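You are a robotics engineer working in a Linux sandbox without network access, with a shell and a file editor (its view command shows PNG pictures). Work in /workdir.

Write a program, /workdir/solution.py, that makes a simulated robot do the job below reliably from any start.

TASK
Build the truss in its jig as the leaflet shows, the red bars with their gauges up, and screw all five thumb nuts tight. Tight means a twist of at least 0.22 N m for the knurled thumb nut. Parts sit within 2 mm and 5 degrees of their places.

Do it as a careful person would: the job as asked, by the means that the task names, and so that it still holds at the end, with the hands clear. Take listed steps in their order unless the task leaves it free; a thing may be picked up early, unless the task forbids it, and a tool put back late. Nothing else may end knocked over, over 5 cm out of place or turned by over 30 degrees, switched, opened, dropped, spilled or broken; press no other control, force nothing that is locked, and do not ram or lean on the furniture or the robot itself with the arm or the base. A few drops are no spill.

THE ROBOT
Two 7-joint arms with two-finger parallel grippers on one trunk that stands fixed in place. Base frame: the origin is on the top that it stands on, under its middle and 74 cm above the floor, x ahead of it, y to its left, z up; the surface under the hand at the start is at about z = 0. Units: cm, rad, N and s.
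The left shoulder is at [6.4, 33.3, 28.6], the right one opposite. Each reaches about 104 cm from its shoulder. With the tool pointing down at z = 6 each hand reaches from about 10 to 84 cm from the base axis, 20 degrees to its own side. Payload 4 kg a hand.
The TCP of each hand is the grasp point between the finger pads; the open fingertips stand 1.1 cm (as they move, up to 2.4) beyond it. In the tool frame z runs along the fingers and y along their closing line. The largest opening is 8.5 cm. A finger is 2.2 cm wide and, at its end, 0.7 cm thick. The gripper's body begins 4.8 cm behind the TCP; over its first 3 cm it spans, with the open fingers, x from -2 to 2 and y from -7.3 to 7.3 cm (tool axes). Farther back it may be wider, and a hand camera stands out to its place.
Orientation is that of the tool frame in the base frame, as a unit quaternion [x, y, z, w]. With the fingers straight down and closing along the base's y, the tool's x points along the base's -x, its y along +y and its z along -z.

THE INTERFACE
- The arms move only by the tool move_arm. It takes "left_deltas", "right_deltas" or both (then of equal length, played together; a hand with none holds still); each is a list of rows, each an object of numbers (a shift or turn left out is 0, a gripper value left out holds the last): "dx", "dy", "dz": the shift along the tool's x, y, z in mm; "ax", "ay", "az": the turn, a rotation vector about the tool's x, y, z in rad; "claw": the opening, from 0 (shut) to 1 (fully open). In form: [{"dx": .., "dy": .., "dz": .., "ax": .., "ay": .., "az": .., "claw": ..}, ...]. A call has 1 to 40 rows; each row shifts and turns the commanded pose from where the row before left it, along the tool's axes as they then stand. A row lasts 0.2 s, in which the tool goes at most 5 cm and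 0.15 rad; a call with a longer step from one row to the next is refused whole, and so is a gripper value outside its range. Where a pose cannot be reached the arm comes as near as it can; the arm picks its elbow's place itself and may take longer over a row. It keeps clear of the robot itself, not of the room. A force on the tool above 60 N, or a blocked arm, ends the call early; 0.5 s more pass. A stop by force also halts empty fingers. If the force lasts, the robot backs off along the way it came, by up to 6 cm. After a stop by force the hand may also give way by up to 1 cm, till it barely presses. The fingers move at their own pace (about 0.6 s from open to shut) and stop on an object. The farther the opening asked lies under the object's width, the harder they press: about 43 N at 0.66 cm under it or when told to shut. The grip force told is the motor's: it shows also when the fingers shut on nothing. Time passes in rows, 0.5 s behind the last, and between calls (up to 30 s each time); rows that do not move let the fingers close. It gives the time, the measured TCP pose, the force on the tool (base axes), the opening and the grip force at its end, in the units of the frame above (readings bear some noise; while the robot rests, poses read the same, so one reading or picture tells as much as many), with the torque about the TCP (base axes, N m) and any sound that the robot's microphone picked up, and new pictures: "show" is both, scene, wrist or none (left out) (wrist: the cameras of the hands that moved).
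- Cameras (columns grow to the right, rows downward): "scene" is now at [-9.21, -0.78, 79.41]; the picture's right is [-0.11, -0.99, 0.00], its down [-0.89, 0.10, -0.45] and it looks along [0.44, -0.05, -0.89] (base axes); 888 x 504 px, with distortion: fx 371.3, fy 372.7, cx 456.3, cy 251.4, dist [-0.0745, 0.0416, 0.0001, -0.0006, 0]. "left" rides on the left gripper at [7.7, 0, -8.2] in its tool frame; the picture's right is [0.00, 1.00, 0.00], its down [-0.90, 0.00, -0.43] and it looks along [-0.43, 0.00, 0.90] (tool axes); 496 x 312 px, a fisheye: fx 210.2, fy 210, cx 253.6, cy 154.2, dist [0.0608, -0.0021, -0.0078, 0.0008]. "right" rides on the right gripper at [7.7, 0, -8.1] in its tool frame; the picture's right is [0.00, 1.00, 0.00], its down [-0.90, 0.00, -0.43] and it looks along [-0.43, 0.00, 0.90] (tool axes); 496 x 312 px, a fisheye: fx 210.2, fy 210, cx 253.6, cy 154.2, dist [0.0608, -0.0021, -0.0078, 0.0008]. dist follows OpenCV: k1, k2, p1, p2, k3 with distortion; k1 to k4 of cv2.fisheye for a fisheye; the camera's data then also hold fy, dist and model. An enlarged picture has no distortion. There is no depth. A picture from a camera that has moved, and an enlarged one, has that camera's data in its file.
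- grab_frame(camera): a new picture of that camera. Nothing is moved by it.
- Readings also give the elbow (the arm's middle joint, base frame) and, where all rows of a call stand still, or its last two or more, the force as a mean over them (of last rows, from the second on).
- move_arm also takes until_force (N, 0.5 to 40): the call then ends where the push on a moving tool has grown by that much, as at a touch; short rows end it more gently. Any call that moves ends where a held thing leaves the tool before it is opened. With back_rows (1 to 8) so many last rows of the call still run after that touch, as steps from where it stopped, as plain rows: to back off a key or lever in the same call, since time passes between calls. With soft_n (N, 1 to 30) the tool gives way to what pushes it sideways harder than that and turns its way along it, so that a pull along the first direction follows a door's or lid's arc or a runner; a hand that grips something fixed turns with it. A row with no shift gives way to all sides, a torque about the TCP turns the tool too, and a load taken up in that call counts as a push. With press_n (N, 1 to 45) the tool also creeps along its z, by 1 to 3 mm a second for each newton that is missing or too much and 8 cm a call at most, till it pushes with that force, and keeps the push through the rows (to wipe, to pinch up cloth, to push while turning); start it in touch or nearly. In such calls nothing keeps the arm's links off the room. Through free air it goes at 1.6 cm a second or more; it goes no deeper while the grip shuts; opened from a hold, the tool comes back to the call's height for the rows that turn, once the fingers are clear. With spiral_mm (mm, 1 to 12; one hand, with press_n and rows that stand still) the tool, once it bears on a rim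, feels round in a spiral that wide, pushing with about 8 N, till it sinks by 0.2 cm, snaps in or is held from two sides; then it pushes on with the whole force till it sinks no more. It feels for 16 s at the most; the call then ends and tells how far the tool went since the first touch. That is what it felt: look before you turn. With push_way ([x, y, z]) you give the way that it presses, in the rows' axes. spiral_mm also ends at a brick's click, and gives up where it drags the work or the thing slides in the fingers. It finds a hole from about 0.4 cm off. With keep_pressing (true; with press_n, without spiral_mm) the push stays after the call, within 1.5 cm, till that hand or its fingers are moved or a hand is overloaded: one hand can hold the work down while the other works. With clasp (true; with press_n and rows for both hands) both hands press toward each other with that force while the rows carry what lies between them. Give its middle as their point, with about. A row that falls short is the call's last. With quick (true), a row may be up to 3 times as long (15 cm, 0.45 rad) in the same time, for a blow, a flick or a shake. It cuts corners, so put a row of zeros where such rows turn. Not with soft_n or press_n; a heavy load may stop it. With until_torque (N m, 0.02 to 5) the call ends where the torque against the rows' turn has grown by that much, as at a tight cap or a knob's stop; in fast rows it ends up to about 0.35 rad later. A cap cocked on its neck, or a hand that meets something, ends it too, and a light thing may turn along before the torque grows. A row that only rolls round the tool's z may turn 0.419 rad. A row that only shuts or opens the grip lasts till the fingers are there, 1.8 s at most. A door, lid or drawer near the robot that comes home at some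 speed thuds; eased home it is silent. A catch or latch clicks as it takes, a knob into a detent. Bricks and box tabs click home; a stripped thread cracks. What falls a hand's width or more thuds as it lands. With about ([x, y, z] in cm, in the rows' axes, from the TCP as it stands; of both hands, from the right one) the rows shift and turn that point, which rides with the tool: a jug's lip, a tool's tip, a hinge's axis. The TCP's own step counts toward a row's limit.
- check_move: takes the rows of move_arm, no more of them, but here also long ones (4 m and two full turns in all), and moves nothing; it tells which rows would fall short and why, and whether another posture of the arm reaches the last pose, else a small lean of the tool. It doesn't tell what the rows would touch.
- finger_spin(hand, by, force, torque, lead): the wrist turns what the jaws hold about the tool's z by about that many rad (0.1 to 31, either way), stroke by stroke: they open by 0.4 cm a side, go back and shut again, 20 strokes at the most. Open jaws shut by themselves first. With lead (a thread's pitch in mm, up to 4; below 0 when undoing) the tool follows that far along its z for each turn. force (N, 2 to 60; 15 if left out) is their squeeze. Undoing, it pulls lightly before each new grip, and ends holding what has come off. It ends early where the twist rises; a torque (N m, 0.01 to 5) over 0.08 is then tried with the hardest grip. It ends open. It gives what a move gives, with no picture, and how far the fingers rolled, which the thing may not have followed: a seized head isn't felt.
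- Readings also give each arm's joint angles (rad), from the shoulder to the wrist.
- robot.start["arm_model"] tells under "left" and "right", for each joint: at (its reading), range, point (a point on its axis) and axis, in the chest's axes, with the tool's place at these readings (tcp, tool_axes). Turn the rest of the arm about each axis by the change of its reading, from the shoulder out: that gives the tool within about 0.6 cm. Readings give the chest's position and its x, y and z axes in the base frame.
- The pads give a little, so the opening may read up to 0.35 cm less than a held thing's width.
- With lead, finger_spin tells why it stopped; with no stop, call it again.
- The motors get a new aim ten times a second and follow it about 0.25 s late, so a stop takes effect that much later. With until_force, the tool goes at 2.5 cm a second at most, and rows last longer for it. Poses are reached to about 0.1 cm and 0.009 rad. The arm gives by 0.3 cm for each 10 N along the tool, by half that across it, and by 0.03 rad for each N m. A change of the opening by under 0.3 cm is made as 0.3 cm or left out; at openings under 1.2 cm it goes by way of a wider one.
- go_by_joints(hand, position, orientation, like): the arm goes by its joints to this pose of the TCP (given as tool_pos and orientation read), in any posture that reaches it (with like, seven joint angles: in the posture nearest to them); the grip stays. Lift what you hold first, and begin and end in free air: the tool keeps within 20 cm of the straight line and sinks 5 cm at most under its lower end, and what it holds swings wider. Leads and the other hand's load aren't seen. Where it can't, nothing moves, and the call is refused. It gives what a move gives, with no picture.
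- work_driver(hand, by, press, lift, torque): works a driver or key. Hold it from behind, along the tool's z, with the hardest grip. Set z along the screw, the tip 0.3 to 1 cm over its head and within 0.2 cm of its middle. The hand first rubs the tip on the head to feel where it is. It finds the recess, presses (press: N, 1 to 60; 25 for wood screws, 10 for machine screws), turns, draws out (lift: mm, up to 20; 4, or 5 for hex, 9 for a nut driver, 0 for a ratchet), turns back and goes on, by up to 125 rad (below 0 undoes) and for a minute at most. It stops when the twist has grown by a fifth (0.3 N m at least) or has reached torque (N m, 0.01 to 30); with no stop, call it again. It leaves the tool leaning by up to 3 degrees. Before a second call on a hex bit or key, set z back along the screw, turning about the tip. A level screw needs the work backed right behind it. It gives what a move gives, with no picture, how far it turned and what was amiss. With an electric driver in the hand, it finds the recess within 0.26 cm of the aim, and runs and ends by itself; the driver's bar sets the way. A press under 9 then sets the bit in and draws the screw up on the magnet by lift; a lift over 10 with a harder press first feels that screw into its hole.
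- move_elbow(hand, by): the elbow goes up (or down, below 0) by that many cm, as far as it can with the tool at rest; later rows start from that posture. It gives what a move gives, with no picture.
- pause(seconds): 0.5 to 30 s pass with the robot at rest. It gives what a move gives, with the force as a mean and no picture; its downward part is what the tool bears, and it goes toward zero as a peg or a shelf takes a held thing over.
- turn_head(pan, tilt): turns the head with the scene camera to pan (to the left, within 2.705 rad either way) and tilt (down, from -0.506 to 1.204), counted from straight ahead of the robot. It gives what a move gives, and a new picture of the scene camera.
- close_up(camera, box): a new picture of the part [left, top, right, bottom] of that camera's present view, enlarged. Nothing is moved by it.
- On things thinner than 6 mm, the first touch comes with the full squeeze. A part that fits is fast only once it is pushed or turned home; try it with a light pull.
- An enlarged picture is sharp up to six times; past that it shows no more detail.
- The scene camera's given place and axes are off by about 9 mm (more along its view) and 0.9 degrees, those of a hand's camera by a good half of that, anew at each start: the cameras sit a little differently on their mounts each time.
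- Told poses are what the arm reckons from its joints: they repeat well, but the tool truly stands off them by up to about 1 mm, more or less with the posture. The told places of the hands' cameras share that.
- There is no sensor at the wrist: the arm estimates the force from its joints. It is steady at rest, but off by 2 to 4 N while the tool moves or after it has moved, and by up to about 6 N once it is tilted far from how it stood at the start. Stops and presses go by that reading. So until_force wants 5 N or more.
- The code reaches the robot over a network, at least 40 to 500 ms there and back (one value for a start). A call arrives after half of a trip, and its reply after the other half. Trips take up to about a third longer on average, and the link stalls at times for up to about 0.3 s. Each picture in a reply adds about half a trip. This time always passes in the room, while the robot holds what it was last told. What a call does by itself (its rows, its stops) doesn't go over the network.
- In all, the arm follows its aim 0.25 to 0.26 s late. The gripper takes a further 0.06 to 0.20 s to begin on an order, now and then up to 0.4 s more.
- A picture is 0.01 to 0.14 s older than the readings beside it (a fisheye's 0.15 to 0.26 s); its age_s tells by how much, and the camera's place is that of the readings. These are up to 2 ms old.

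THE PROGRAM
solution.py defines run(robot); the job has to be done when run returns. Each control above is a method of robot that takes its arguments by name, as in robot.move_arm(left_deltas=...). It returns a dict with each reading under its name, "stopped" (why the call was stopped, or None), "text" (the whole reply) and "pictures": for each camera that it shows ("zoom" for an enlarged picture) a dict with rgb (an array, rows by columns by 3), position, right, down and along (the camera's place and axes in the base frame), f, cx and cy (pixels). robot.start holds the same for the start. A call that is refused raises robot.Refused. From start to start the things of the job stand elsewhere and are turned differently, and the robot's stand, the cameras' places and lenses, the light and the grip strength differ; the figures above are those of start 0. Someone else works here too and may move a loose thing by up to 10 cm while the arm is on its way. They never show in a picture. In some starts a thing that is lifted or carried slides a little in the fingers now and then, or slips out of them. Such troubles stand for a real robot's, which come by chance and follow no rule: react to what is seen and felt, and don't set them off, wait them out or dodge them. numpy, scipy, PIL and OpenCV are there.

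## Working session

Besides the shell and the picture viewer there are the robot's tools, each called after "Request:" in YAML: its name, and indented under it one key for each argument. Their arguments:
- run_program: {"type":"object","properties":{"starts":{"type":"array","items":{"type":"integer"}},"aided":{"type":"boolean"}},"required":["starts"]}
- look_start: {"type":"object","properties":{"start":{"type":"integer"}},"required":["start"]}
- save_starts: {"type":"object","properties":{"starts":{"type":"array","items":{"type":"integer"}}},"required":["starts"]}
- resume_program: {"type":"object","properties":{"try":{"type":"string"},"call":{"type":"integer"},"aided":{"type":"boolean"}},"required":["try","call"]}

Start 0 reads:
clock: 0.0
left_tool_pos: [37.62, 0.08, 25.22]
left_orientation: [0.001, 1.0, 0.0, 0.0]
left_force: [0.0, 0.0, 0.0]
left_wrist_torque: [0.0, 0.0, 0.0]
left_finger_gap: 8.52
left_gripper_force: 0.0
left_joint angles: [0.901, 0.394, 0.141, 1.543, -0.058, 1.208, 2.395]
left_elbow: [16.59, 20.59, 67.41]
right_tool_pos: [41.23, -53.9, 26.99]
right_orientation: [0.001, 1.0, 0.0, 0.001]
right_force: [0.0, 0.0, 0.0]
right_wrist_torque: [0.0, 0.0, 0.0]
right_finger_gap: 8.52
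right_gripper_force: 0.1
right_joint angles: [-0.089, 0.298, 0.597, 1.672, -0.178, 1.223, -2.416]
right_elbow: [18.61, -34.8, 68.71]
chest position: [-0.0, -0.02, 28.57]
chest axes: [[1.0, -0.0004, 0.0], [0.0004, 1.0, 0.0], [0.0, 0.0, 1.0]]
head pan, tilt: [-0.115, 1.107]
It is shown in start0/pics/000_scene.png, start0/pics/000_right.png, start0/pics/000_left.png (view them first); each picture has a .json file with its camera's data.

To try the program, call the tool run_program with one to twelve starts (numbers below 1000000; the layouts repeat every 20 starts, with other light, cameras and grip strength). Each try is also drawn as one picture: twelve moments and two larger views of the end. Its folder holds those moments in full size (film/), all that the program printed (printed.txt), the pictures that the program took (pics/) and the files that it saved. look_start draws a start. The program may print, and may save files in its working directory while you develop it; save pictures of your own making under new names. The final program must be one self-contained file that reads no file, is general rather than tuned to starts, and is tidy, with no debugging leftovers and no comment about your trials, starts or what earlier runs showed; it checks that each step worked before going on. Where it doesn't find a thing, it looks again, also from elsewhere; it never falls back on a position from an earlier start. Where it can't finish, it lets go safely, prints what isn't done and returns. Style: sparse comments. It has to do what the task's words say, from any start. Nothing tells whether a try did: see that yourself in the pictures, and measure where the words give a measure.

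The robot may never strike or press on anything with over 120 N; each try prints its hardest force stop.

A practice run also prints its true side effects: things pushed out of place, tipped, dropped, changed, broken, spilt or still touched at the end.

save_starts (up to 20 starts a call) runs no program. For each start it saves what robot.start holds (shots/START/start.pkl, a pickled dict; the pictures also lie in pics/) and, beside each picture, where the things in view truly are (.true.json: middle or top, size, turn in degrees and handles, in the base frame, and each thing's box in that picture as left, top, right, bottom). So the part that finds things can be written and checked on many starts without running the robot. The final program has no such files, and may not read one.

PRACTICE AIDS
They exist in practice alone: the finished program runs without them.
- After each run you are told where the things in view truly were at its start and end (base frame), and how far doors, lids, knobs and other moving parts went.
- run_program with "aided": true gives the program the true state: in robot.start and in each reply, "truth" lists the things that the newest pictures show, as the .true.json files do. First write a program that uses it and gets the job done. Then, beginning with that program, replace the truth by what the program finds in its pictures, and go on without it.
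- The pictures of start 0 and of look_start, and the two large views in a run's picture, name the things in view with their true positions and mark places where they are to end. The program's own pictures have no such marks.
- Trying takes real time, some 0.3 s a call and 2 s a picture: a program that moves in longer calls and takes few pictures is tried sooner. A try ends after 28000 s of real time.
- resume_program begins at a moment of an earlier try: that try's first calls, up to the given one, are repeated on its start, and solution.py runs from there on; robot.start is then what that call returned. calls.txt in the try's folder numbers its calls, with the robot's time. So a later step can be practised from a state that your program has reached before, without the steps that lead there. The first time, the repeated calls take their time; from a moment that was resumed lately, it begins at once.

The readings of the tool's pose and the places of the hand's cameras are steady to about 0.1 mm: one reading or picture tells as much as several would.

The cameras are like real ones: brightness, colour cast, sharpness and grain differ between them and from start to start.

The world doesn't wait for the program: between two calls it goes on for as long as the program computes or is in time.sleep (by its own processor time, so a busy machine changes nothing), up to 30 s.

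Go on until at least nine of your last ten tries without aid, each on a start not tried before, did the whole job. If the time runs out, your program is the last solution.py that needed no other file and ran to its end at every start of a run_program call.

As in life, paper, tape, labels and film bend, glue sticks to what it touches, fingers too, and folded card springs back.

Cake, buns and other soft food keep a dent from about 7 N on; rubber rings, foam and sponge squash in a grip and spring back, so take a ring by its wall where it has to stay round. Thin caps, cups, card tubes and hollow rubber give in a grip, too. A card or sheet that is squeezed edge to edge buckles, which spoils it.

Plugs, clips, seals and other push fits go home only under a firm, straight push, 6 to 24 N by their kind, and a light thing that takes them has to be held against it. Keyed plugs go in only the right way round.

```bash
cd /workdir && ls -laR . | head -60 && cat start0/pics/*.json && nproc && free -g && python3 -c "import cv2, scipy, numpy, sys; print(cv2.__version__, scipy.__version__, numpy.__version__, sys.version)"
```

```text
.:
total 16
drwxr-xr-x  4 agent agent 4096 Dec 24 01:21 .
drwxr-xr-x 22 root  root  4096 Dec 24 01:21 ..
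drwxr-xr-x  2 agent agent 4096 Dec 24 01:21 pics
drwxr-xr-x  3 agent agent 4096 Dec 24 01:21 start0

./pics:
total 8
drwxr-xr-x 2 agent agent 4096 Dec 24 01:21 .
drwxr-xr-x 4 agent agent 4096 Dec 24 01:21 ..

./start0:
total 12
drwxr-xr-x 3 agent agent 4096 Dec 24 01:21 .
drwxr-xr-x 4 agent agent 4096 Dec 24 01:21 ..
drwxr-xr-x 2 agent agent 4096 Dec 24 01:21 pics

./start0/pics:
total 1104
drwxr-xr-x 2 agent agent   4096 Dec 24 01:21 .
drwxr-xr-x 3 agent agent   4096 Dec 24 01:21 ..
-rw-r--r-- 1 agent agent    263 Jan  1  1970 000_left.json
-rw-r--r-- 1 agent agent 237795 Jan  1  1970 000_left.png
-rw-r--r-- 1 agent agent    270 Jan  1  1970 000_right.json
-rw-r--r-- 1 agent agent 238527 Jan  1  1970 000_right.png
-rw-r--r-- 1 agent agent    274 Jan  1  1970 000_scene.json
-rw-r--r-- 1 agent agent 626095 Jan  1  1970 000_scene.png
{"position": [29.92, 0.06, 33.39], "right": [0.0018, 1.0, 0.0009], "down": [0.9028, -0.002, 0.43], "along": [0.43, 0.0001, -0.9028], "f": 210.2, "cx": 253.6, "cy": 154.2, "fy": 210.0, "dist": [0.0608, -0.0021, -0.0078, 0.0008], "model": "fisheye", "age_s": 0.226}{"position": [33.58, -53.83, 35.19], "right": [0.0018, 1.0, 0.0017], "down": [0.9018, -0.0024, 0.4322], "along": [0.4322, 0.0008, -0.9018], "f": 210.2, "cx": 253.6, "cy": 154.2, "fy": 210.0, "dist": [0.0608, -0.0021, -0.0078, 0.0008], "model": "fisheye", "age_s": 0.184}{"position": [-9.21, -0.78, 79.41], "right": [-0.1145, -0.9934, 0.0], "down": [-0.8883, 0.1024, -0.4476], "along": [0.4447, -0.0513, -0.8942], "f": 371.3, "cx": 456.3, "cy": 251.4, "fy": 372.7, "dist": [-0.0745, 0.0416, 0.0001, -0.0006, 0], "model": "radial", "age_s": 0.12}2
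               total        used        free      shared  buff/cache   available
Mem:               3           0           3           0           0           3
Swap:              0           0           0
4.12.0 1.16.1 2.3.5 3.13.15 (main, Aug  5 2026, 12:25:43) [GCC 15.3.0]
```

View /workdir/start0/pics/000_scene.png

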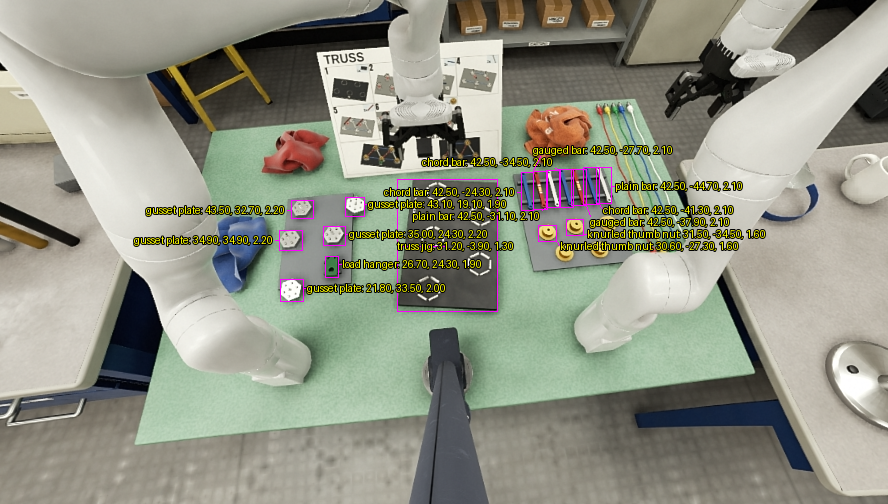

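View /workdir/start0/pics/000_right.png

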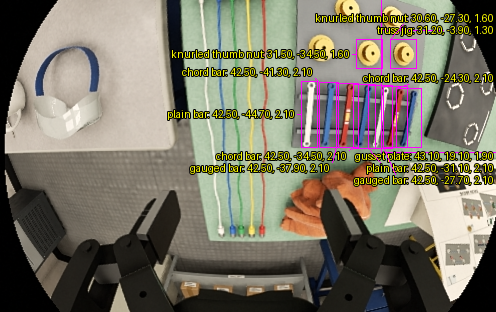

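View /workdir/start0/pics/000_left.png

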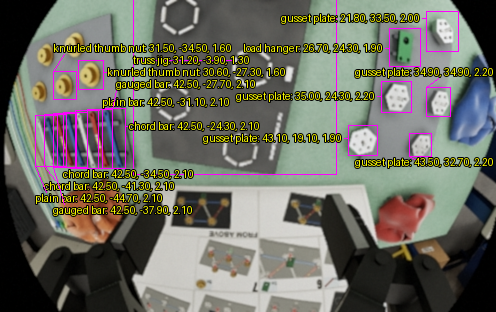

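Request:
save_starts:
  starts: [0,1,2,3,4,5,6,7,8,9,10,11,12,13,14,15,16,17,18,19]

```text
shots/0: start.pkl, pics/000_scene.true.json, pics/000_right.true.json, pics/000_left.true.json
shots/1: start.pkl, pics/000_scene.true.json, pics/000_right.true.json, pics/000_left.true.json
shots/2: start.pkl, pics/000_scene.true.json, pics/000_right.true.json, pics/000_left.true.json
shots/3: start.pkl, pics/000_scene.true.json, pics/000_right.true.json, pics/000_left.true.json
shots/4: start.pkl, pics/000_scene.true.json, pics/000_right.true.json, pics/000_left.true.json
shots/5: start.pkl, pics/000_scene.true.json, pics/000_right.true.json, pics/000_left.true.json
shots/6: start.pkl, pics/000_scene.true.json, pics/000_right.true.json, pics/000_left.true.json
shots/7: start.pkl, pics/000_scene.true.json, pics/000_right.true.json, pics/000_left.true.json
shots/8: start.pkl, pics/000_scene.true.json, pics/000_right.true.json, pics/000_left.true.json
shots/9: start.pkl, pics/000_scene.true.json, pics/000_right.true.json, pics/000_left.true.json
shots/10: start.pkl, pics/000_scene.true.json, pics/000_right.true.json, pics/000_left.true.json
shots/11: start.pkl, pics/000_scene.true.json, pics/000_right.true.json, pics/000_left.true.json
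shots/12: start.pkl, pics/000_scene.true.json, pics/000_right.true.json, pics/000_left.true.json
shots/13: start.pkl, pics/000_scene.true.json, pics/000_right.true.json, pics/000_left.true.json
shots/14: start.pkl, pics/000_scene.true.json, pics/000_right.true.json, pics/000_left.true.json
shots/15: start.pkl, pics/000_scene.true.json, pics/000_right.true.json, pics/000_left.true.json
shots/16: start.pkl, pics/000_scene.true.json, pics/000_right.true.json, pics/000_left.true.json
shots/17: start.pkl, pics/000_scene.true.json, pics/000_right.true.json, pics/000_left.true.json
shots/18: start.pkl, pics/000_scene.true.json, pics/000_right.true.json, pics/000_left.true.json
shots/19: start.pkl, pics/000_scene.true.json, pics/000_right.true.json, pics/000_left.true.json
```

```bash
cd /workdir && ls -R shots/0 && cat shots/0/pics/000_scene.true.json && python3 -c "
import pickle
d=pickle.load(open('shots/0/start.pkl','rb'))
for k,v in d.items():
    if k=='pictures':
        for c,p in v.items(): print(c,{a:(b if a!='rgb' else b.shape) for a,b in p.items()})
    else: print(k,v)
"
```

```text
shots/0:
pics
start.pkl

shots/0/pics:
000_left.json
000_left.png
000_left.true.json
000_right.json
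000_right.png
000_right.true.json
000_scene.json
000_scene.png
000_scene.true.json
{"time_s": 0.0, "things": [{"name": "truss jig", "centre": [31.2, -3.9, 1.3], "size": [34.0, 22.0, 2.6], "yaw": 171.0, "tilt": 0, "foot_top_z": [0.0, 2.6], "box": [397, 179, 497, 311]}, {"name": "gusset plate", "centre": [43.5, 32.7, 2.2], "size": [5.1, 4.4, 2.7], "yaw": -90.0, "tilt": 0, "foot_top_z": [0.8, 3.5], "box": [291, 200, 313, 218]}, {"name": "gusset plate", "centre": [43.1, 19.1, 1.9], "size": [5.1, 4.4, 2.7], "yaw": 175.0, "tilt": 16, "foot_top_z": [0.0, 3.9], "box": [345, 197, 364, 216]}, {"name": "gusset plate", "centre": [34.9, 34.9, 2.2], "size": [5.1, 4.4, 2.7], "yaw": -147.0, "tilt": 0, "foot_top_z": [0.8, 3.5], "box": [279, 230, 302, 250]}, {"name": "gusset plate", "centre": [35.0, 24.3, 2.2], "size": [5.1, 4.4, 2.7], "yaw": -90.0, "tilt": 0, "foot_top_z": [0.8, 3.5], "box": [323, 226, 345, 245]}, {"name": "gusset plate", "centre": [21.8, 33.5, 2.0], "size": [5.1, 4.4, 2.7], "yaw": -74.0, "tilt": 16, "foot_top_z": [-0.1, 4.1], "box": [280, 279, 303, 301]}, {"name": "chord bar", "centre": [42.5, -24.3, 2.1], "size": [11.1, 1.1, 0.6], "yaw": 0.0, "tilt": 0, "foot_top_z": [1.8, 2.4], "box": [521, 172, 533, 210]}, {"name": "chord bar", "centre": [42.5, -34.5, 2.1], "size": [11.1, 1.1, 0.6], "yaw": 0.0, "tilt": 0, "foot_top_z": [1.8, 2.4], "box": [559, 169, 573, 207]}, {"name": "chord bar", "centre": [42.5, -41.3, 2.1], "size": [11.1, 1.1, 0.6], "yaw": 0.0, "tilt": 0, "foot_top_z": [1.8, 2.4], "box": [583, 167, 599, 204]}, {"name": "plain bar", "centre": [42.5, -31.1, 2.1], "size": [11.1, 1.1, 0.6], "yaw": 0.0, "tilt": 0, "foot_top_z": [1.8, 2.4], "box": [546, 170, 560, 207]}, {"name": "plain bar", "centre": [42.5, -44.7, 2.1], "size": [11.1, 1.1, 0.6], "yaw": 0.0, "tilt": 0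, "foot_top_z": [1.8, 2.4], "box": [596, 167, 611, 203]}, {"name": "gauged bar", "centre": [42.5, -27.7, 2.1], "size": [11.1, 1.1, 0.6], "yaw": 0.0, "tilt": 0, "foot_top_z": [1.8, 2.4], "box": [533, 171, 547, 209]}, {"name": "gauged bar", "centre": [42.5, -37.9, 2.1], "size": [11.1, 1.1, 0.6], "yaw": 0.0, "tilt": 0, "foot_top_z": [1.8, 2.4], "box": [571, 169, 586, 205]}, {"name": "load hanger", "centre": [26.7, 24.3, 1.9], "size": [2.7, 4.9, 0.6], "yaw": -90.0, "tilt": 0, "foot_top_z": [1.6, 2.2], "box": [325, 256, 338, 277]}, {"name": "knurled thumb nut", "centre": [30.6, -27.3, 1.6], "size": [4.0, 4.0, 1.6], "yaw": -70.0, "tilt": 0, "foot_top_z": [0.8, 2.4], "box": [538, 225, 556, 241]}, {"name": "knurled thumb nut", "centre": [31.5, -34.5, 1.6], "size": [4.0, 4.0, 1.6], "yaw": -90.0, "tilt": 0, "foot_top_z": [0.8, 2.4], "box": [566, 219, 583, 235]}]}stopped None
text clock: 0.0
left_tool_pos: [37.62, 0.08, 25.22]
left_orientation: [0.001, 1.0, 0.0, 0.0]
left_force: [0.0, 0.0, 0.0]
left_wrist_torque: [0.0, 0.0, 0.0]
left_finger_gap: 8.52
left_gripper_force: 0.0
left_joint angles: [0.901, 0.394, 0.141, 1.543, -0.058, 1.208, 2.395]
left_elbow: [16.59, 20.59, 67.41]
right_tool_pos: [41.23, -53.9, 26.99]
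right_orientation: [0.001, 1.0, 0.0, 0.001]
right_force: [0.0, 0.0, 0.0]
right_wrist_torque: [0.0, 0.0, 0.0]
right_finger_gap: 8.52
right_gripper_force: 0.1
right_joint angles: [-0.089, 0.298, 0.597, 1.672, -0.178, 1.223, -2.416]
right_elbow: [18.61, -34.8, 68.71]
chest position: [-0.0, -0.02, 28.57]
chest axes: [[1.0, -0.0004, 0.0], [0.0004, 1.0, 0.0], [0.0, 0.0, 1.0]]
head pan, tilt: [-0.115, 1.107]
clock 0.0
left_tool_pos [37.62, 0.08, 25.22]
left_orientation [0.001, 1.0, 0.0, 0.0]
left_force [0.0, 0.0, 0.0]
left_wrist_torque [0.0, 0.0, 0.0]
left_finger_gap 8.52
left_gripper_force 0.0
left_joint angles [0.901, 0.394, 0.141, 1.543, -0.058, 1.208, 2.395]
left_elbow [16.59, 20.59, 67.41]
right_tool_pos [41.23, -53.9, 26.99]
right_orientation [0.001, 1.0, 0.0, 0.001]
right_force [0.0, 0.0, 0.0]
right_wrist_torque [0.0, 0.0, 0.0]
right_finger_gap 8.52
right_gripper_force 0.1
right_joint angles [-0.089, 0.298, 0.597, 1.672, -0.178, 1.223, -2.416]
right_elbow [18.61, -34.8, 68.71]
chest position [-0.0, -0.02, 28.57]
chest axes [[1.0, -0.0004, 0.0], [0.0004, 1.0, 0.0], [0.0, 0.0, 1.0]]
head pan, tilt [-0.115, 1.107]
scene {'position': array([-9.21, -0.78, 79.41]), 'right': array([-0.1145, -0.9934,  0.    ]), 'down': array([-0.8883,  0.1024, -0.4476]), 'along': array([ 0.4447, -0.0513, -0.8942]), 'f': 371.3, 'cx': 456.3, 'cy': 251.4, 'fy': 372.7, 'dist': array([-0.0745,  0.0416,  0.0001, -0.0006,  0.    ]), 'model': 'radial', 'age_s': 0.12, 'rgb': (504, 888, 3)}
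right {'position': array([ 33.58, -53.83,  35.19]), 'right': array([0.0018, 1.    , 0.0017]), 'down': array([ 0.9018, -0.0024,  0.4322]), 'along': array([ 4.322e-01,  8.000e-04, -9.018e-01]), 'f': 210.2, 'cx': 253.6, 'cy': 154.2, 'fy': 210.0, 'dist': array([ 0.0608, -0.0021, -0.0078,  0.0008]), 'model': 'fisheye', 'age_s': 0.184, 'rgb': (312, 496, 3)}
left {'position': array([29.92,  0.06, 33.39]), 'right': array([1.8e-03, 1.0e+00, 9.0e-04]), 'down': array([ 0.9028, -0.002 ,  0.43  ]), 'along': array([ 4.300e-01,  1.000e-04, -9.028e-01]), 'f': 210.2, 'cx': 253.6, 'cy': 154.2, 'fy': 210.0, 'dist': array([ 0.0608, -0.0021, -0.0078,  0.0008]), 'model': 'fisheye', 'age_s': 0.226, 'rgb': (312, 496, 3)}
arm_model {'left': {'at': [0.89989, 0.39497, 0.14155, 1.54322, -0.05829, 1.20724, 2.39424], 'range': [[-3.05433, 3.05433], [-2.19911, 2.19911], [-3.05433, 3.05433], [0.03491, 2.53073], [-3.05433, 3.05433], [-2.04204, 2.04204], [-3.05433, 3.05433]], 'point': [[6.0, 33.0, -12.83], [6.42, 33.33, 0.0], [11.95, 27.39, 19.42], [16.54, 20.59, 38.81], [30.38, 6.88, 31.37], [37.62, 0.13, 27.6], [37.61, 0.11, 10.86]], 'axis': [[0.0, 0.0, -1.0], [0.7832, 0.6217, 0.0], [0.2392, -0.3013, 0.923], [0.6944, 0.7175, 0.0543], [0.685, -0.636, -0.3553], [0.6804, 0.7329, -0.0002], [0.0002, -0.0005, -1.0]], 'slides': [False, False, False, False, False, False, False], 'tcp': [37.62, 0.1, -3.35], 'tool_axes': [[-1.0, 0.0008, -0.0002], [0.0008, 1.0, -0.0005], [0.0002, -0.0005, -1.0]]}, 'right': {'at': [-0.08936, 0.29932, 0.5962, 1.67115, -0.1789, 1.22382, -2.41641], 'range': [[-3.05433, 3.05433], [-2.19911, 2.19911], [-3.05433, 3.05433], [0.03491, 2.53073], [-3.05433, 3.05433], [-2.04204, 2.04204], [-3.05433, 3.05433]], 'point': [[6.0, -33.0, -12.83], [5.95, -33.54, 0.0], [12.07, -34.72, 20.11], [18.64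, -34.78, 40.1], [33.7, -47.3, 32.94], [41.18, -53.89, 29.36], [41.23, -53.87, 12.61]], 'axis': [[0.0, 0.0, 1.0], [0.0893, 0.996, 0.0], [-0.2936, 0.0263, -0.9556], [0.6083, 0.7762, -0.1655], [-0.7042, 0.6241, 0.3385], [0.6637, 0.748, 0.0019], [-0.0025, -0.0003, 1.0]], 'slides': [False, False, False, False, False, False, False], 'tcp': [41.26, -53.87, -1.59], 'tool_axes': [[-1.0, 0.0005, -0.0025], [0.0005, 1.0, 0.0003], [0.0025, 0.0003, -1.0]]}}
```

```bash
cd /workdir && mkdir -p v && python3 -c "
from PIL import Image
for g in range(2):
    W=Image.new('RGB',(600*3,340*4))
    for i in range(10):
        im=Image.open(f'shots/{g*10+i}/pics/000_scene.png').crop((150,20,750,360))
        W.paste(im,((i%3)*600,(i//3)*340))
    W.save(f'v/all{g}.png')
"
```

```text
(no output)
```

View /workdir/v/all0.png

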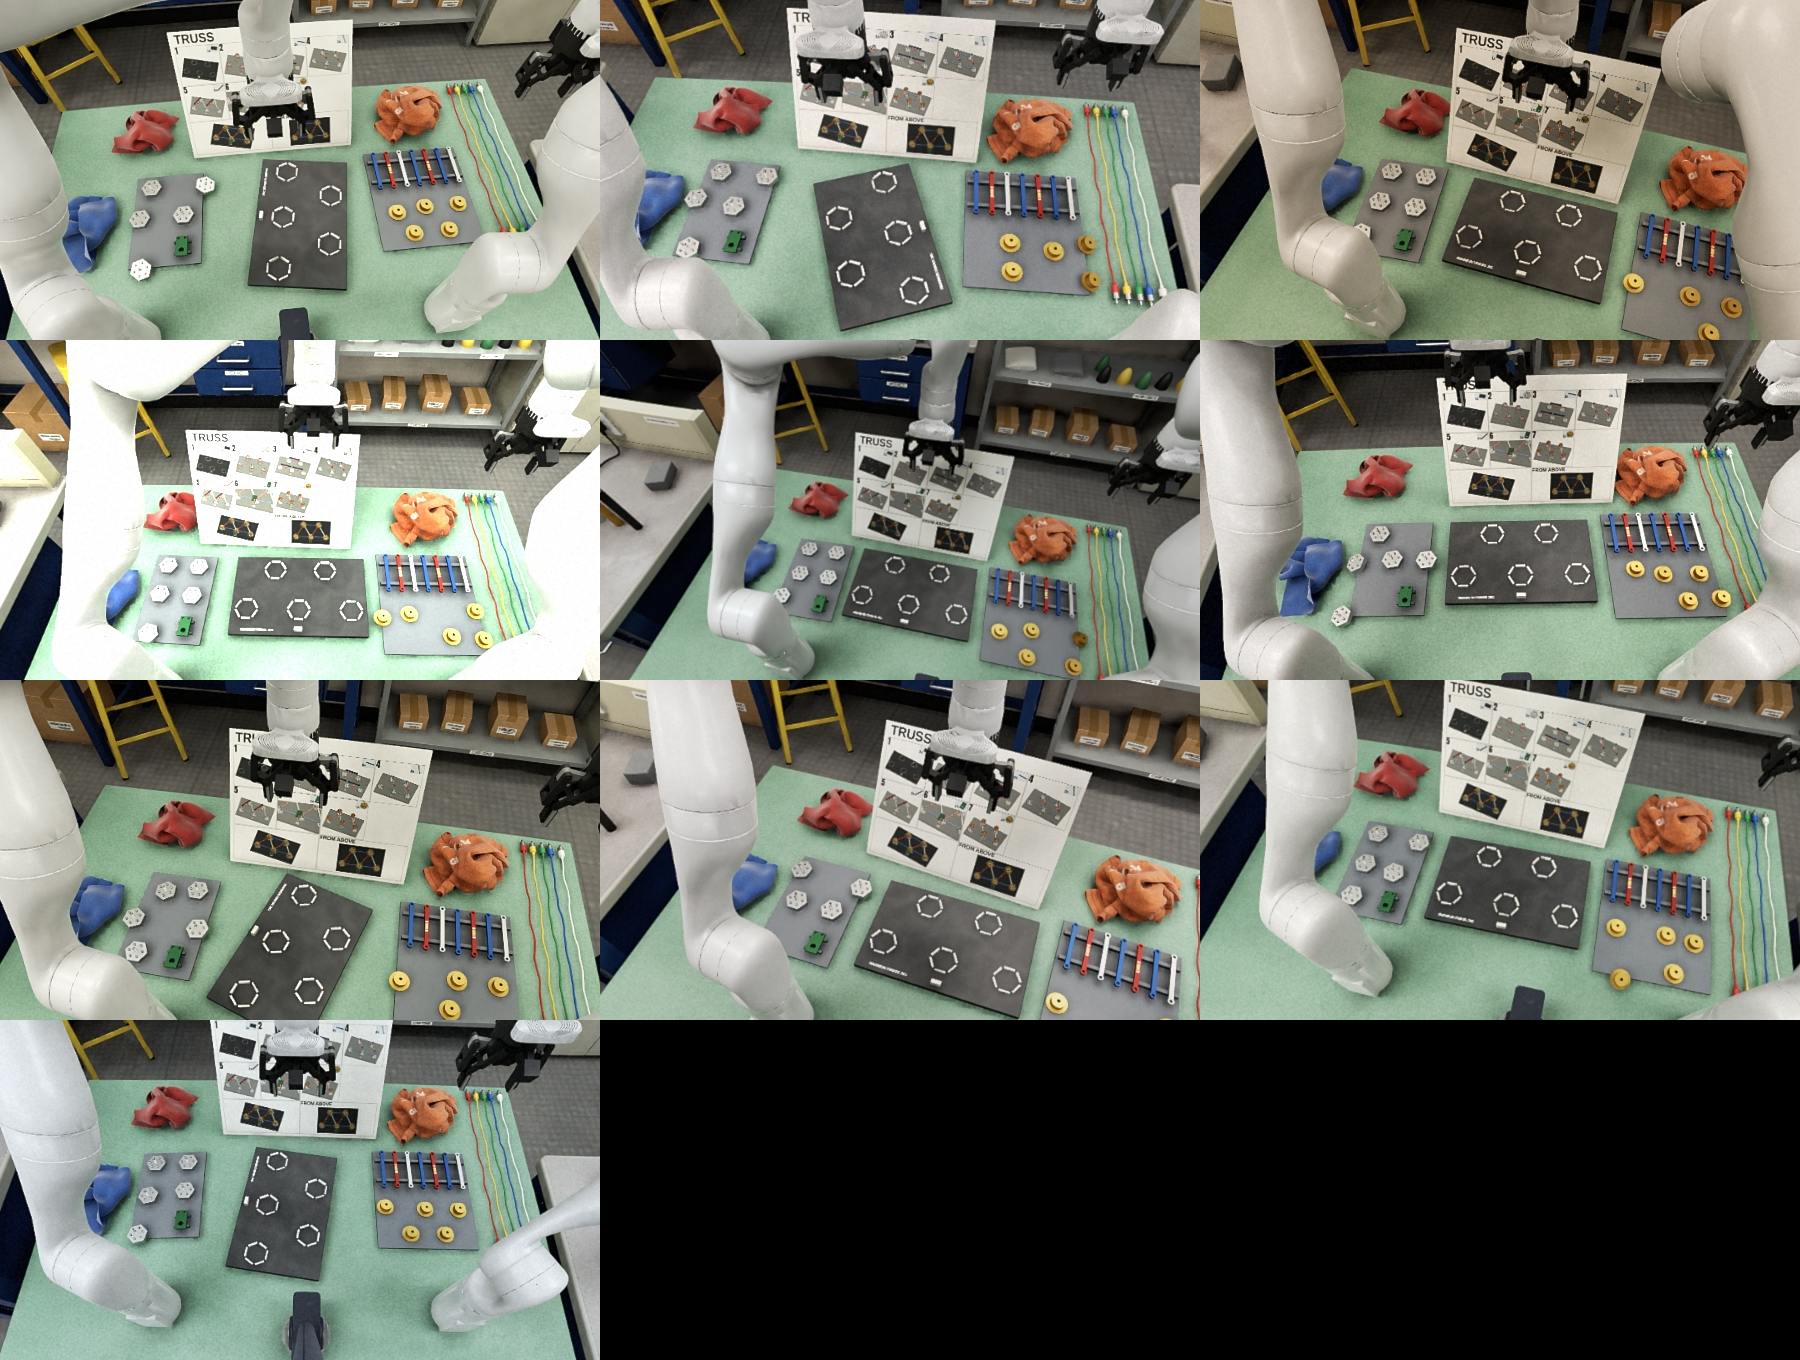

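View /workdir/v/all1.png

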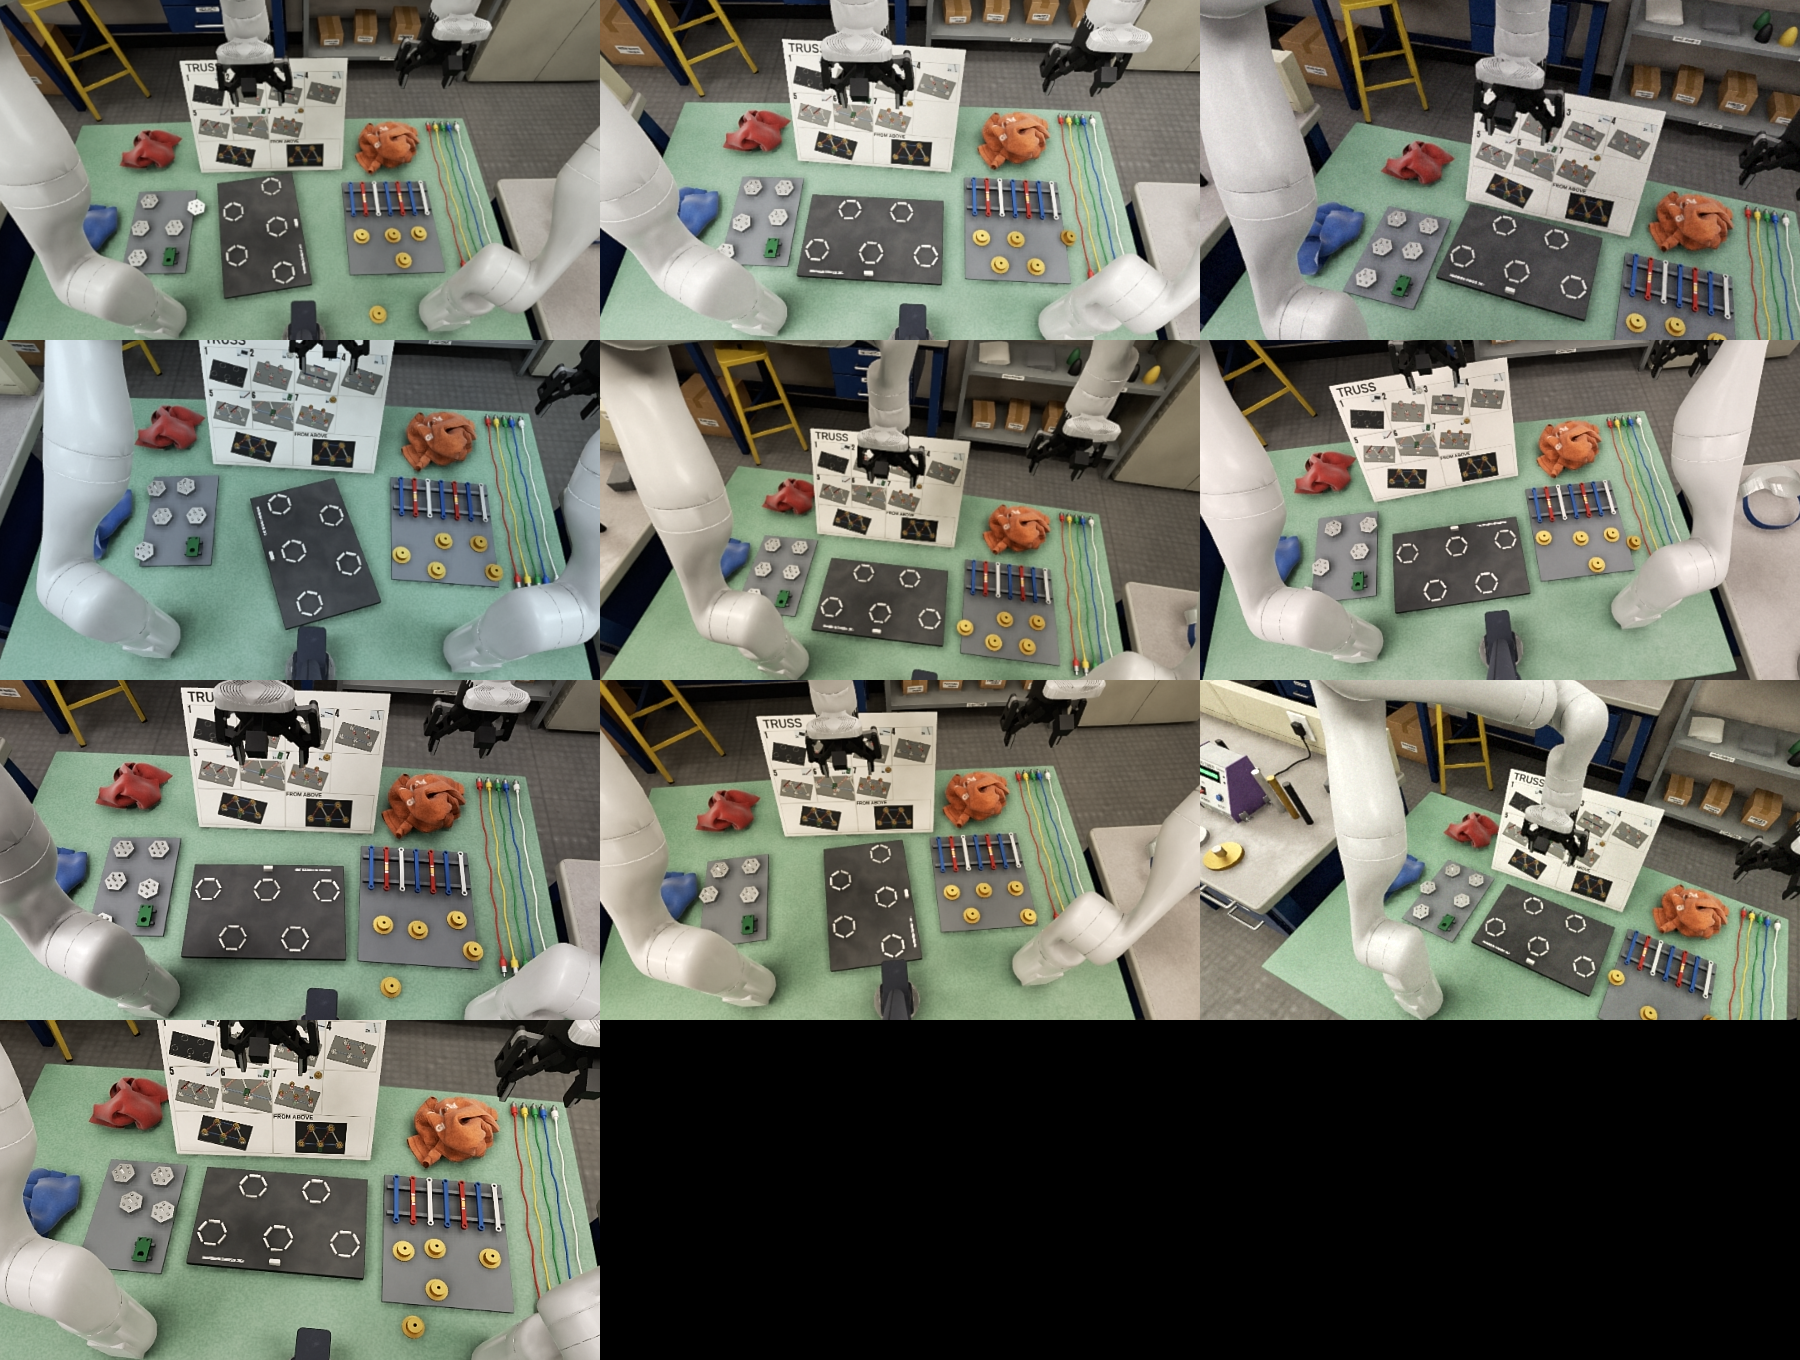

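```bash
cd /workdir && cat > truthsum.py <<'E'
import json,pickle
for s in range(20):
    T={}
    for c in ('scene','left','right'):
        for t in json.load(open(f'shots/{s}/pics/000_{c}.true.json'))['things']:
            T[(t['name'],tuple(t['centre']))]=t
    d=pickle.load(open(f'shots/{s}/start.pkl','rb'))
    print('==',s,'L',d['left_tool_pos'],'R',d['right_tool_pos'],'head',d['head pan, tilt'],d['pictures']['scene']['position'],d['pictures']['scene']['f'],d['pictures']['left']['f'],d['pictures']['left']['rgb'].shape)
    by={}
    for (n,c),t in T.items(): by.setdefault(n,[]).append(t)
    for n,l in by.items():
        if 'bar' in n: l=l[:1]
        if n in('plain bar','gauged bar'): continue
        print('  ',n[:7],' '.join(f"({t['centre'][0]},{t['centre'][1]},{t['centre'][2]} y{t['yaw']:.0f}"+(f" T{t['tilt']})" if t['tilt'] else ')') for t in l))
E
python3 truthsum.py
```

```text
== 0 L [37.62, 0.08, 25.22] R [41.23, -53.9, 26.99] head [-0.115, 1.107] [-9.21 -0.78 79.41] 371.3 210.2 (312, 496, 3)
   truss j (31.2,-3.9,1.3 y171)
   gusset  (43.5,32.7,2.2 y-90) (43.1,19.1,1.9 y175 T16) (34.9,34.9,2.2 y-147) (35.0,24.3,2.2 y-90) (21.8,33.5,2.0 y-74 T16)
   chord b (42.5,-24.3,2.1 y0)
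   load ha (26.7,24.3,1.9 y-90)
   knurled (30.6,-27.3,1.6 y-70) (31.5,-34.5,1.6 y-90)
== 1 L [43.35, 15.32, 27.1] R [52.11, -26.42, 25.34] head [0.082, 1.07] [-8.89  0.59 79.66] 430.5 210.2 (312, 496, 3)
   truss j (29.9,10.8,1.3 y19)
   gusset  (43.7,48.3,2.2 y-92) (43.2,37.4,2.2 y87) (36.3,51.9,2.2 y-15) (35.0,42.8,2.2 y26) (24.3,49.7,2.2 y-114)
   chord b (42.5,-9.3,2.1 y0)
   load ha (26.6,40.5,1.9 y-92)
   knurled (31.1,-16.5,1.6 y36) (29.9,-25.4,1.6 y-69)
== 2 L [44.52, 11.48, 26.84] R [42.47, -33.92, 26.66] head [0.284, 1.086] [-9.27  1.97 79.55] 410.5 210.2 (312, 496, 3)
   truss j (31.0,8.5,1.3 y-90)
   gusset  (37.9,44.7,2.2 y-85) (38.7,36.3,2.2 y-85) (29.4,43.9,2.2 y-85) (30.2,35.5,2.2 y-85) (20.6,44.6,2.2 y139)
   chord b (37.6,-15.9,2.1 y0)
   load ha (21.9,34.7,1.9 y-85)
   knurled (26.3,-14.3,1.6 y-177) (26.6,-26.0,1.6 y-90)
== 3 L [54.32, 0.63, 29.15] R [50.73, -43.57, 26.46] head [0.028, 1.035] [-8.6   0.21 79.93] 343.9 210.2 (312, 496, 3)
   truss j (31.0,3.5,1.3 y-90)
   gusset  (38.6,38.9,2.2 y-92) (38.4,30.5,2.2 y-92) (30.2,39.2,2.2 y-92) (29.9,30.8,2.2 y-92) (19.6,39.7,2.2 y20)
   chord b (37.5,-19.3,2.1 y0)
   load ha (21.5,31.1,1.9 y-92)
   knurled (25.1,-17.2,1.6 y-78) (26.2,-24.0,1.6 y108)
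== 4 L [53.66, 8.67, 24.81] R [54.3, -39.51, 25.95] head [0.227, 1.049] [-8.9   1.64 79.81] 320.0 210.2 (312, 496, 3)
   truss j (31.0,8.5,1.3 y-90)
   gusset  (37.8,41.4,2.2 y-87) (38.3,33.0,2.2 y-87) (29.3,40.9,2.2 y-87) (29.8,32.5,2.2 y-87) (21.4,43.3,2.2 y50)
   chord b (37.5,-14.3,2.1 y0)
   load ha (21.4,32.1,1.9 y-87)
   knurled (24.5,-16.2,1.6 y-13) (26.5,-24.5,1.6 y-90)
== 5 L [54.15, 4.63, 31.23] R [46.13, -42.47, 27.1] head [-0.01, 1.075] [-8.910e+00 -7.000e-02  7.963e+01] 383.2 210.2 (312, 496, 3)
   truss j (36.0,-1.5,1.3 y-90)
   gusset  (43.5,32.7,2.2 y-90) (36.0,20.5,2.2 y98) (35.6,37.5,2.1 y107 T19) (36.3,28.6,2.2 y-19) (22.3,38.4,1.9 y-9 T13)
   chord b (42.5,-24.3,2.1 y0)
   load ha (26.7,24.3,1.9 y-90)
   knurled (33.0,-28.2,1.6 y-156) (31.5,-34.5,1.6 y-90)
== 6 L [44.46, 11.82, 28.2] R [42.71, -33.64, 32.53] head [0.168, 1.038] [-8.73  1.23 79.89] 403.1 210.2 (312, 496, 3)
   truss j (27.5,9.7,1.3 y162)
   gusset  (37.2,41.6,2.2 y65) (38.5,34.3,2.2 y-90) (29.2,46.3,2.2 y-124) (28.9,31.4,2.2 y-80) (21.5,42.7,2.2 y-90)
   chord b (37.5,-14.3,2.1 y0)
   load ha (21.7,34.3,1.9 y-90)
   knurled (24.5,-12.7,1.6 y115) (26.5,-24.5,1.6 y-90)
== 7 L [44.44, 11.91, 27.83] R [48.34, -38.34, 30.89] head [0.333, 1.038] [-9.02  2.41 79.9 ] 419.8 210.2 (312, 496, 3)
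   truss j (31.0,8.5,1.3 y-90)
   gusset  (37.8,46.1,2.2 y-69) (37.4,30.9,2.2 y-26) (29.9,43.3,2.2 y-89) (30.1,34.9,2.2 y-89) (18.1,46.9,2.2 y-75)
   chord b (38.1,-15.4,2.1 y-3)
   load ha (21.7,34.7,1.9 y-89)
   knurled (25.3,-14.8,1.6 y178) (23.4,-28.5,1.6 y-179)
== 8 L [54.02, 5.86, 34.76] R [49.35, -39.37, 26.08] head [0.211, 1.131] [-9.51  1.4  79.24] 386.2 210.2 (312, 496, 3)
   truss j (31.0,8.5,1.3 y-90)
   gusset  (38.5,42.7,2.2 y-90) (38.1,32.2,2.2 y-29) (30.0,42.7,2.2 y-90) (29.0,35.4,2.2 y-41) (21.5,42.7,2.2 y-90)
   chord b (37.6,-14.3,2.1 y0)
   load ha (21.7,34.3,1.9 y-90)
   knurled (26.6,-16.0,1.6 y-90) (27.0,-26.9,1.6 y46)
== 9 L [45.96, 2.6, 24.26] R [43.02, -33.28, 30.0] head [0.016, 1.201] [-9.95  0.1  78.81] 350.1 210.2 (312, 496, 3)
   truss j (30.9,5.7,1.3 y172)
   gusset  (43.4,39.9,2.2 y-87) (43.8,31.6,2.2 y-87) (33.8,40.3,2.2 y166) (35.3,31.2,2.2 y-87) (23.1,41.0,2.2 y48)
   chord b (42.5,-19.3,2.1 y0)
   load ha (27.0,30.8,1.9 y-87)
   knurled (31.9,-19.4,1.6 y50) (31.5,-29.5,1.6 y-90)
== 10 L [45.23, 8.52, 30.41] R [47.34, -26.68, 32.82] head [-0.042, 1.121] [-9.28 -0.28 79.31] 323.4 210.2 (312, 496, 3)
   truss j (29.0,10.9,1.3 y8)
   gusset  (38.5,42.7,2.2 y-90) (36.3,29.0,1.9 y-2 T16) (30.1,43.6,2.2 y-36) (30.0,34.3,2.2 y-90) (21.5,42.7,2.2 y-90)
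   chord b (37.5,-14.3,2.1 y0)
   load ha (21.7,34.3,1.9 y-90)
   knurled (26.5,-16.0,1.6 y-90) (26.5,-24.5,1.6 y-90)
== 11 L [36.68, 8.31, 34.54] R [45.59, -29.66, 30.34] head [0.037, 1.124] [-9.3   0.26 79.29] 354.5 210.2 (312, 496, 3)
   truss j (25.7,10.1,1.3 y-92)
   gusset  (38.5,42.7,2.2 y-90) (38.5,34.3,2.2 y-90) (28.2,43.3,2.2 y13) (30.0,34.3,2.2 y-90) (20.1,45.7,2.2 y22)
   chord b (37.4,-14.9,2.1 y-1)
   load ha (21.7,34.3,1.9 y-90)
   knurled (26.3,-16.4,1.6 y-91) (26.1,-24.9,1.6 y-91)
== 12 L [43.76, 14.22, 34.89] R [45.91, -29.09, 32.38] head [0.271, 0.946] [-8.25  2.15 80.61] 401.5 210.2 (312, 496, 3)
   truss j (40.8,11.2,1.3 y-92)
   gusset  (42.6,43.4,2.2 y-89) (42.8,35.0,2.2 y-89) (34.1,43.3,2.2 y-89) (35.1,36.0,2.2 y159) (25.6,43.2,2.2 y-89)
   chord b (42.5,-14.3,2.1 y0)
   load ha (25.9,34.8,1.9 y-89)
   knurled (31.5,-16.0,1.6 y-90) (32.8,-24.2,1.6 y-104)
== 13 L [54.29, -0.92, 28.25] R [49.44, -48.25, 24.68] head [0.038, 1.201] [-9.95  0.23 78.8 ] 363.7 210.2 (312, 496, 3)
   truss j (28.3,0.8,1.3 y-161)
   gusset  (42.5,40.5,2.2 y87) (43.4,33.1,2.2 y12) (34.6,37.4,2.2 y-86) (35.2,29.0,2.2 y-86) (25.2,39.9,2.2 y-108)
   chord b (42.9,-20.7,2.1 y-2)
   load ha (26.9,28.5,1.9 y-86)
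   knurled (27.4,-20.1,1.6 y170) (31.5,-30.5,1.6 y-92)
== 14 L [43.76, 13.97, 27.4] R [49.88, -21.61, 30.51] head [0.154, 1.021] [-8.59  1.15 80.02] 315.9 210.2 (312, 496, 3)
   truss j (26.5,13.8,1.3 y-87)
   gusset  (37.6,49.8,2.2 y-86) (38.2,41.4,2.2 y-86) (29.1,49.2,2.2 y-86) (29.7,40.8,2.2 y-86) (20.7,48.7,2.2 y-86)
   chord b (37.1,-9.8,2.1 y2)
   load ha (21.4,40.3,1.9 y-86)
   knurled (22.2,-8.8,1.6 y19) (26.3,-19.0,1.6 y-142)
== 15 L [53.85, 7.47, 30.08] R [55.52, -48.73, 25.32] head [-0.129, 1.201] [-10.    -0.78  78.81] 332.1 210.2 (312, 496, 3)
   truss j (23.7,8.4,1.3 y91)
   gusset  (38.0,41.9,2.2 y-125) (37.7,32.1,2.2 y-166) (26.8,44.5,2.2 y8) (30.0,34.3,2.2 y-90) (19.7,48.2,1.9 y-175 T15)
   chord b (37.5,-14.3,2.1 y0)
   load ha (21.7,34.3,1.9 y-90)
   knurled (27.9,-14.7,1.6 y-87) (26.5,-24.5,1.6 y-90)
== 16 L [36.19, 10.25, 34.48] R [49.68, -22.01, 25.78] head [0.075, 1.155] [-9.58  0.49 79.09] 400.5 210.2 (312, 496, 3)
   truss j (25.9,13.1,1.3 y93)
   gusset  (38.5,48.2,2.2 y-87) (39.0,39.8,2.2 y-87) (30.0,47.7,2.2 y-87) (28.7,39.7,2.2 y-176) (19.7,47.9,2.2 y131)
   chord b (37.5,-9.3,2.1 y0)
   load ha (22.1,38.8,1.9 y-87)
   knurled (24.2,-12.1,1.6 y30) (23.6,-19.5,1.6 y-27)
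== 17 L [45.46, 7.03, 25.53] R [44.81, -30.73, 31.4] head [-0.058, 1.164] [-9.65 -0.36 79.02] 333.1 210.2 (312, 496, 3)
   truss j (25.8,5.4,1.3 y4)
   gusset  (37.4,45.2,2.2 y-86) (37.9,36.9,2.2 y-86) (30.2,47.1,2.2 y42) (29.4,36.3,2.2 y-86) (18.0,46.6,2.2 y39)
   chord b (37.5,-14.3,2.1 y0)
   load ha (21.1,35.8,1.9 y-86)
   knurled (26.5,-16.0,1.6 y-90) (26.5,-24.5,1.6 y-90)
== 18 L [42.58, 17.36, 25.02] R [48.57, -24.43, 31.45] head [0.473, 0.991] [-9.13  3.52 80.24] 330.2 210.2 (312, 496, 3)
   truss j (36.0,13.5,1.3 y-90)
   gusset  (43.5,47.7,2.2 y-90) (43.5,39.3,2.2 y-90) (34.5,50.8,2.2 y-140) (35.0,39.3,2.2 y-90) (26.5,47.7,2.2 y-90)
   chord b (42.5,-9.3,2.1 y0)
   load ha (26.7,39.3,1.9 y-90)
   knurled (32.8,-8.1,1.6 y-110) (27.1,-18.1,1.6 y-13)
== 19 L [44.83, 10.3, 27.23] R [36.67, -27.75, 33.58] head [0.089, 1.152] [-9.56  0.57 79.11] 435.4 210.2 (312, 496, 3)
   truss j (31.0,8.5,1.3 y-90)
   gusset  (38.5,42.7,2.2 y-90) (38.5,34.3,2.2 y-90) (31.8,39.2,2.2 y-175) (30.2,32.2,2.2 y-117) (18.6,48.0,1.9 y177 T16)
   chord b (37.5,-14.3,2.1 y0)
   load ha (21.7,34.3,1.9 y-90)
   knurled (26.5,-16.0,1.6 y-90) (27.6,-22.2,1.6 y95)
```

```bash
cd /workdir && mkdir -p dev && cat > dev/base.py <<'E'
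import pickle, time
import numpy as np, cv2
from scipy.spatial.transform import Rotation as Rot

def down(yaw=0.0):
    return Rot.from_euler('z', yaw).as_matrix() @ np.diag([-1.0, 1.0, -1.0])

class Dev:
    def __init__(s, robot):
        s.r = robot; s.last = robot.start; s.n = 0
    def pose(s, h):
        return np.array(s.last[h+'_tool_pos'], float), Rot.from_quat(s.last[h+'_orientation']).as_matrix()
    def rows(s, p0, R0, p1, R1, step=4.0, turn=0.13, claw=None):
        rv = Rot.from_matrix(R0.T @ R1).as_rotvec()
        n = int(max(1, np.ceil(np.linalg.norm(p1-p0)/step), np.ceil(np.linalg.norm(rv)/turn)))
        out = []; R = R0
        for i in range(n):
            d = R.T @ (p1-p0)/n*10
            row = dict(dx=d[0], dy=d[1], dz=d[2], ax=rv[0]/n, ay=rv[1]/n, az=rv[2]/n)
            if claw is not None: row['claw'] = claw
            out.append({k: float(v) for k, v in row.items()})
            R = R @ Rot.from_rotvec(rv/n).as_matrix()
        return out
    def go(s, h, p, R=None, step=4.0, claw=None, **kw):
        p0, R0 = s.pose(h)
        if R is None: R = R0
        rows = s.rows(p0, R0, np.array(p, float), R, step, claw=claw)
        for i in range(0, len(rows), 40):
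            s.last = s.r.move_arm(**{h+'_deltas': rows[i:i+40]}, **kw)
        q, Q = s.pose(h)
        print('go', h, np.round(p, 2), 'err', np.round(q-p, 3), np.round(Rot.from_matrix(Q@R.T).as_rotvec(), 4), s.last['stopped'], s.last[h+'_force'], s.last[h+'_joint angles'], s.last['clock'])
        return s.last
    def save(s, name, rep):
        pickle.dump(rep, open(name+'.pkl', 'wb'))
E
cat dev/base.py > solution.py && cat >> solution.py <<'E'

def run(robot):
    import os
    print(os.getcwd(), [a for a in dir(robot) if not a.startswith('_')])
    d = Dev(robot)
    d.go('left', [36, 36, 16], down(0))
    print(d.last['text'])
    d.go('right', [36, -25, 16], down(0))
    r = robot.turn_head(pan=0.1, tilt=0.9)
    print(r['text']); d.save('scene', r)
    r = robot.close_up(camera='scene', box=[330, 130, 570, 310]); print(r['text'], {k:(v if k!='rgb' else v.shape) for k,v in r['pictures']['zoom'].items()})
    d.save('z0', r)
    for i, b in enumerate([[340,140,450,220],[440,140,550,220],[340,200,450,280],[440,200,550,280],[340,240,450,320],[440,240,550,320]]):
        robot.close_up(camera='scene', box=b)
    for h in ('left', 'right'):
        r = robot.grab_frame(camera=h); d.save(h+'0', r); print(r['text'])
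        r = robot.close_up(camera=h, box=[150, 10, 350, 170]); d.save(h+'1', r)
        print(r['text'], {k:(v if k!='rgb' else v.shape) for k,v in r['pictures']['zoom'].items()})
E
```

```text
(no output)
```

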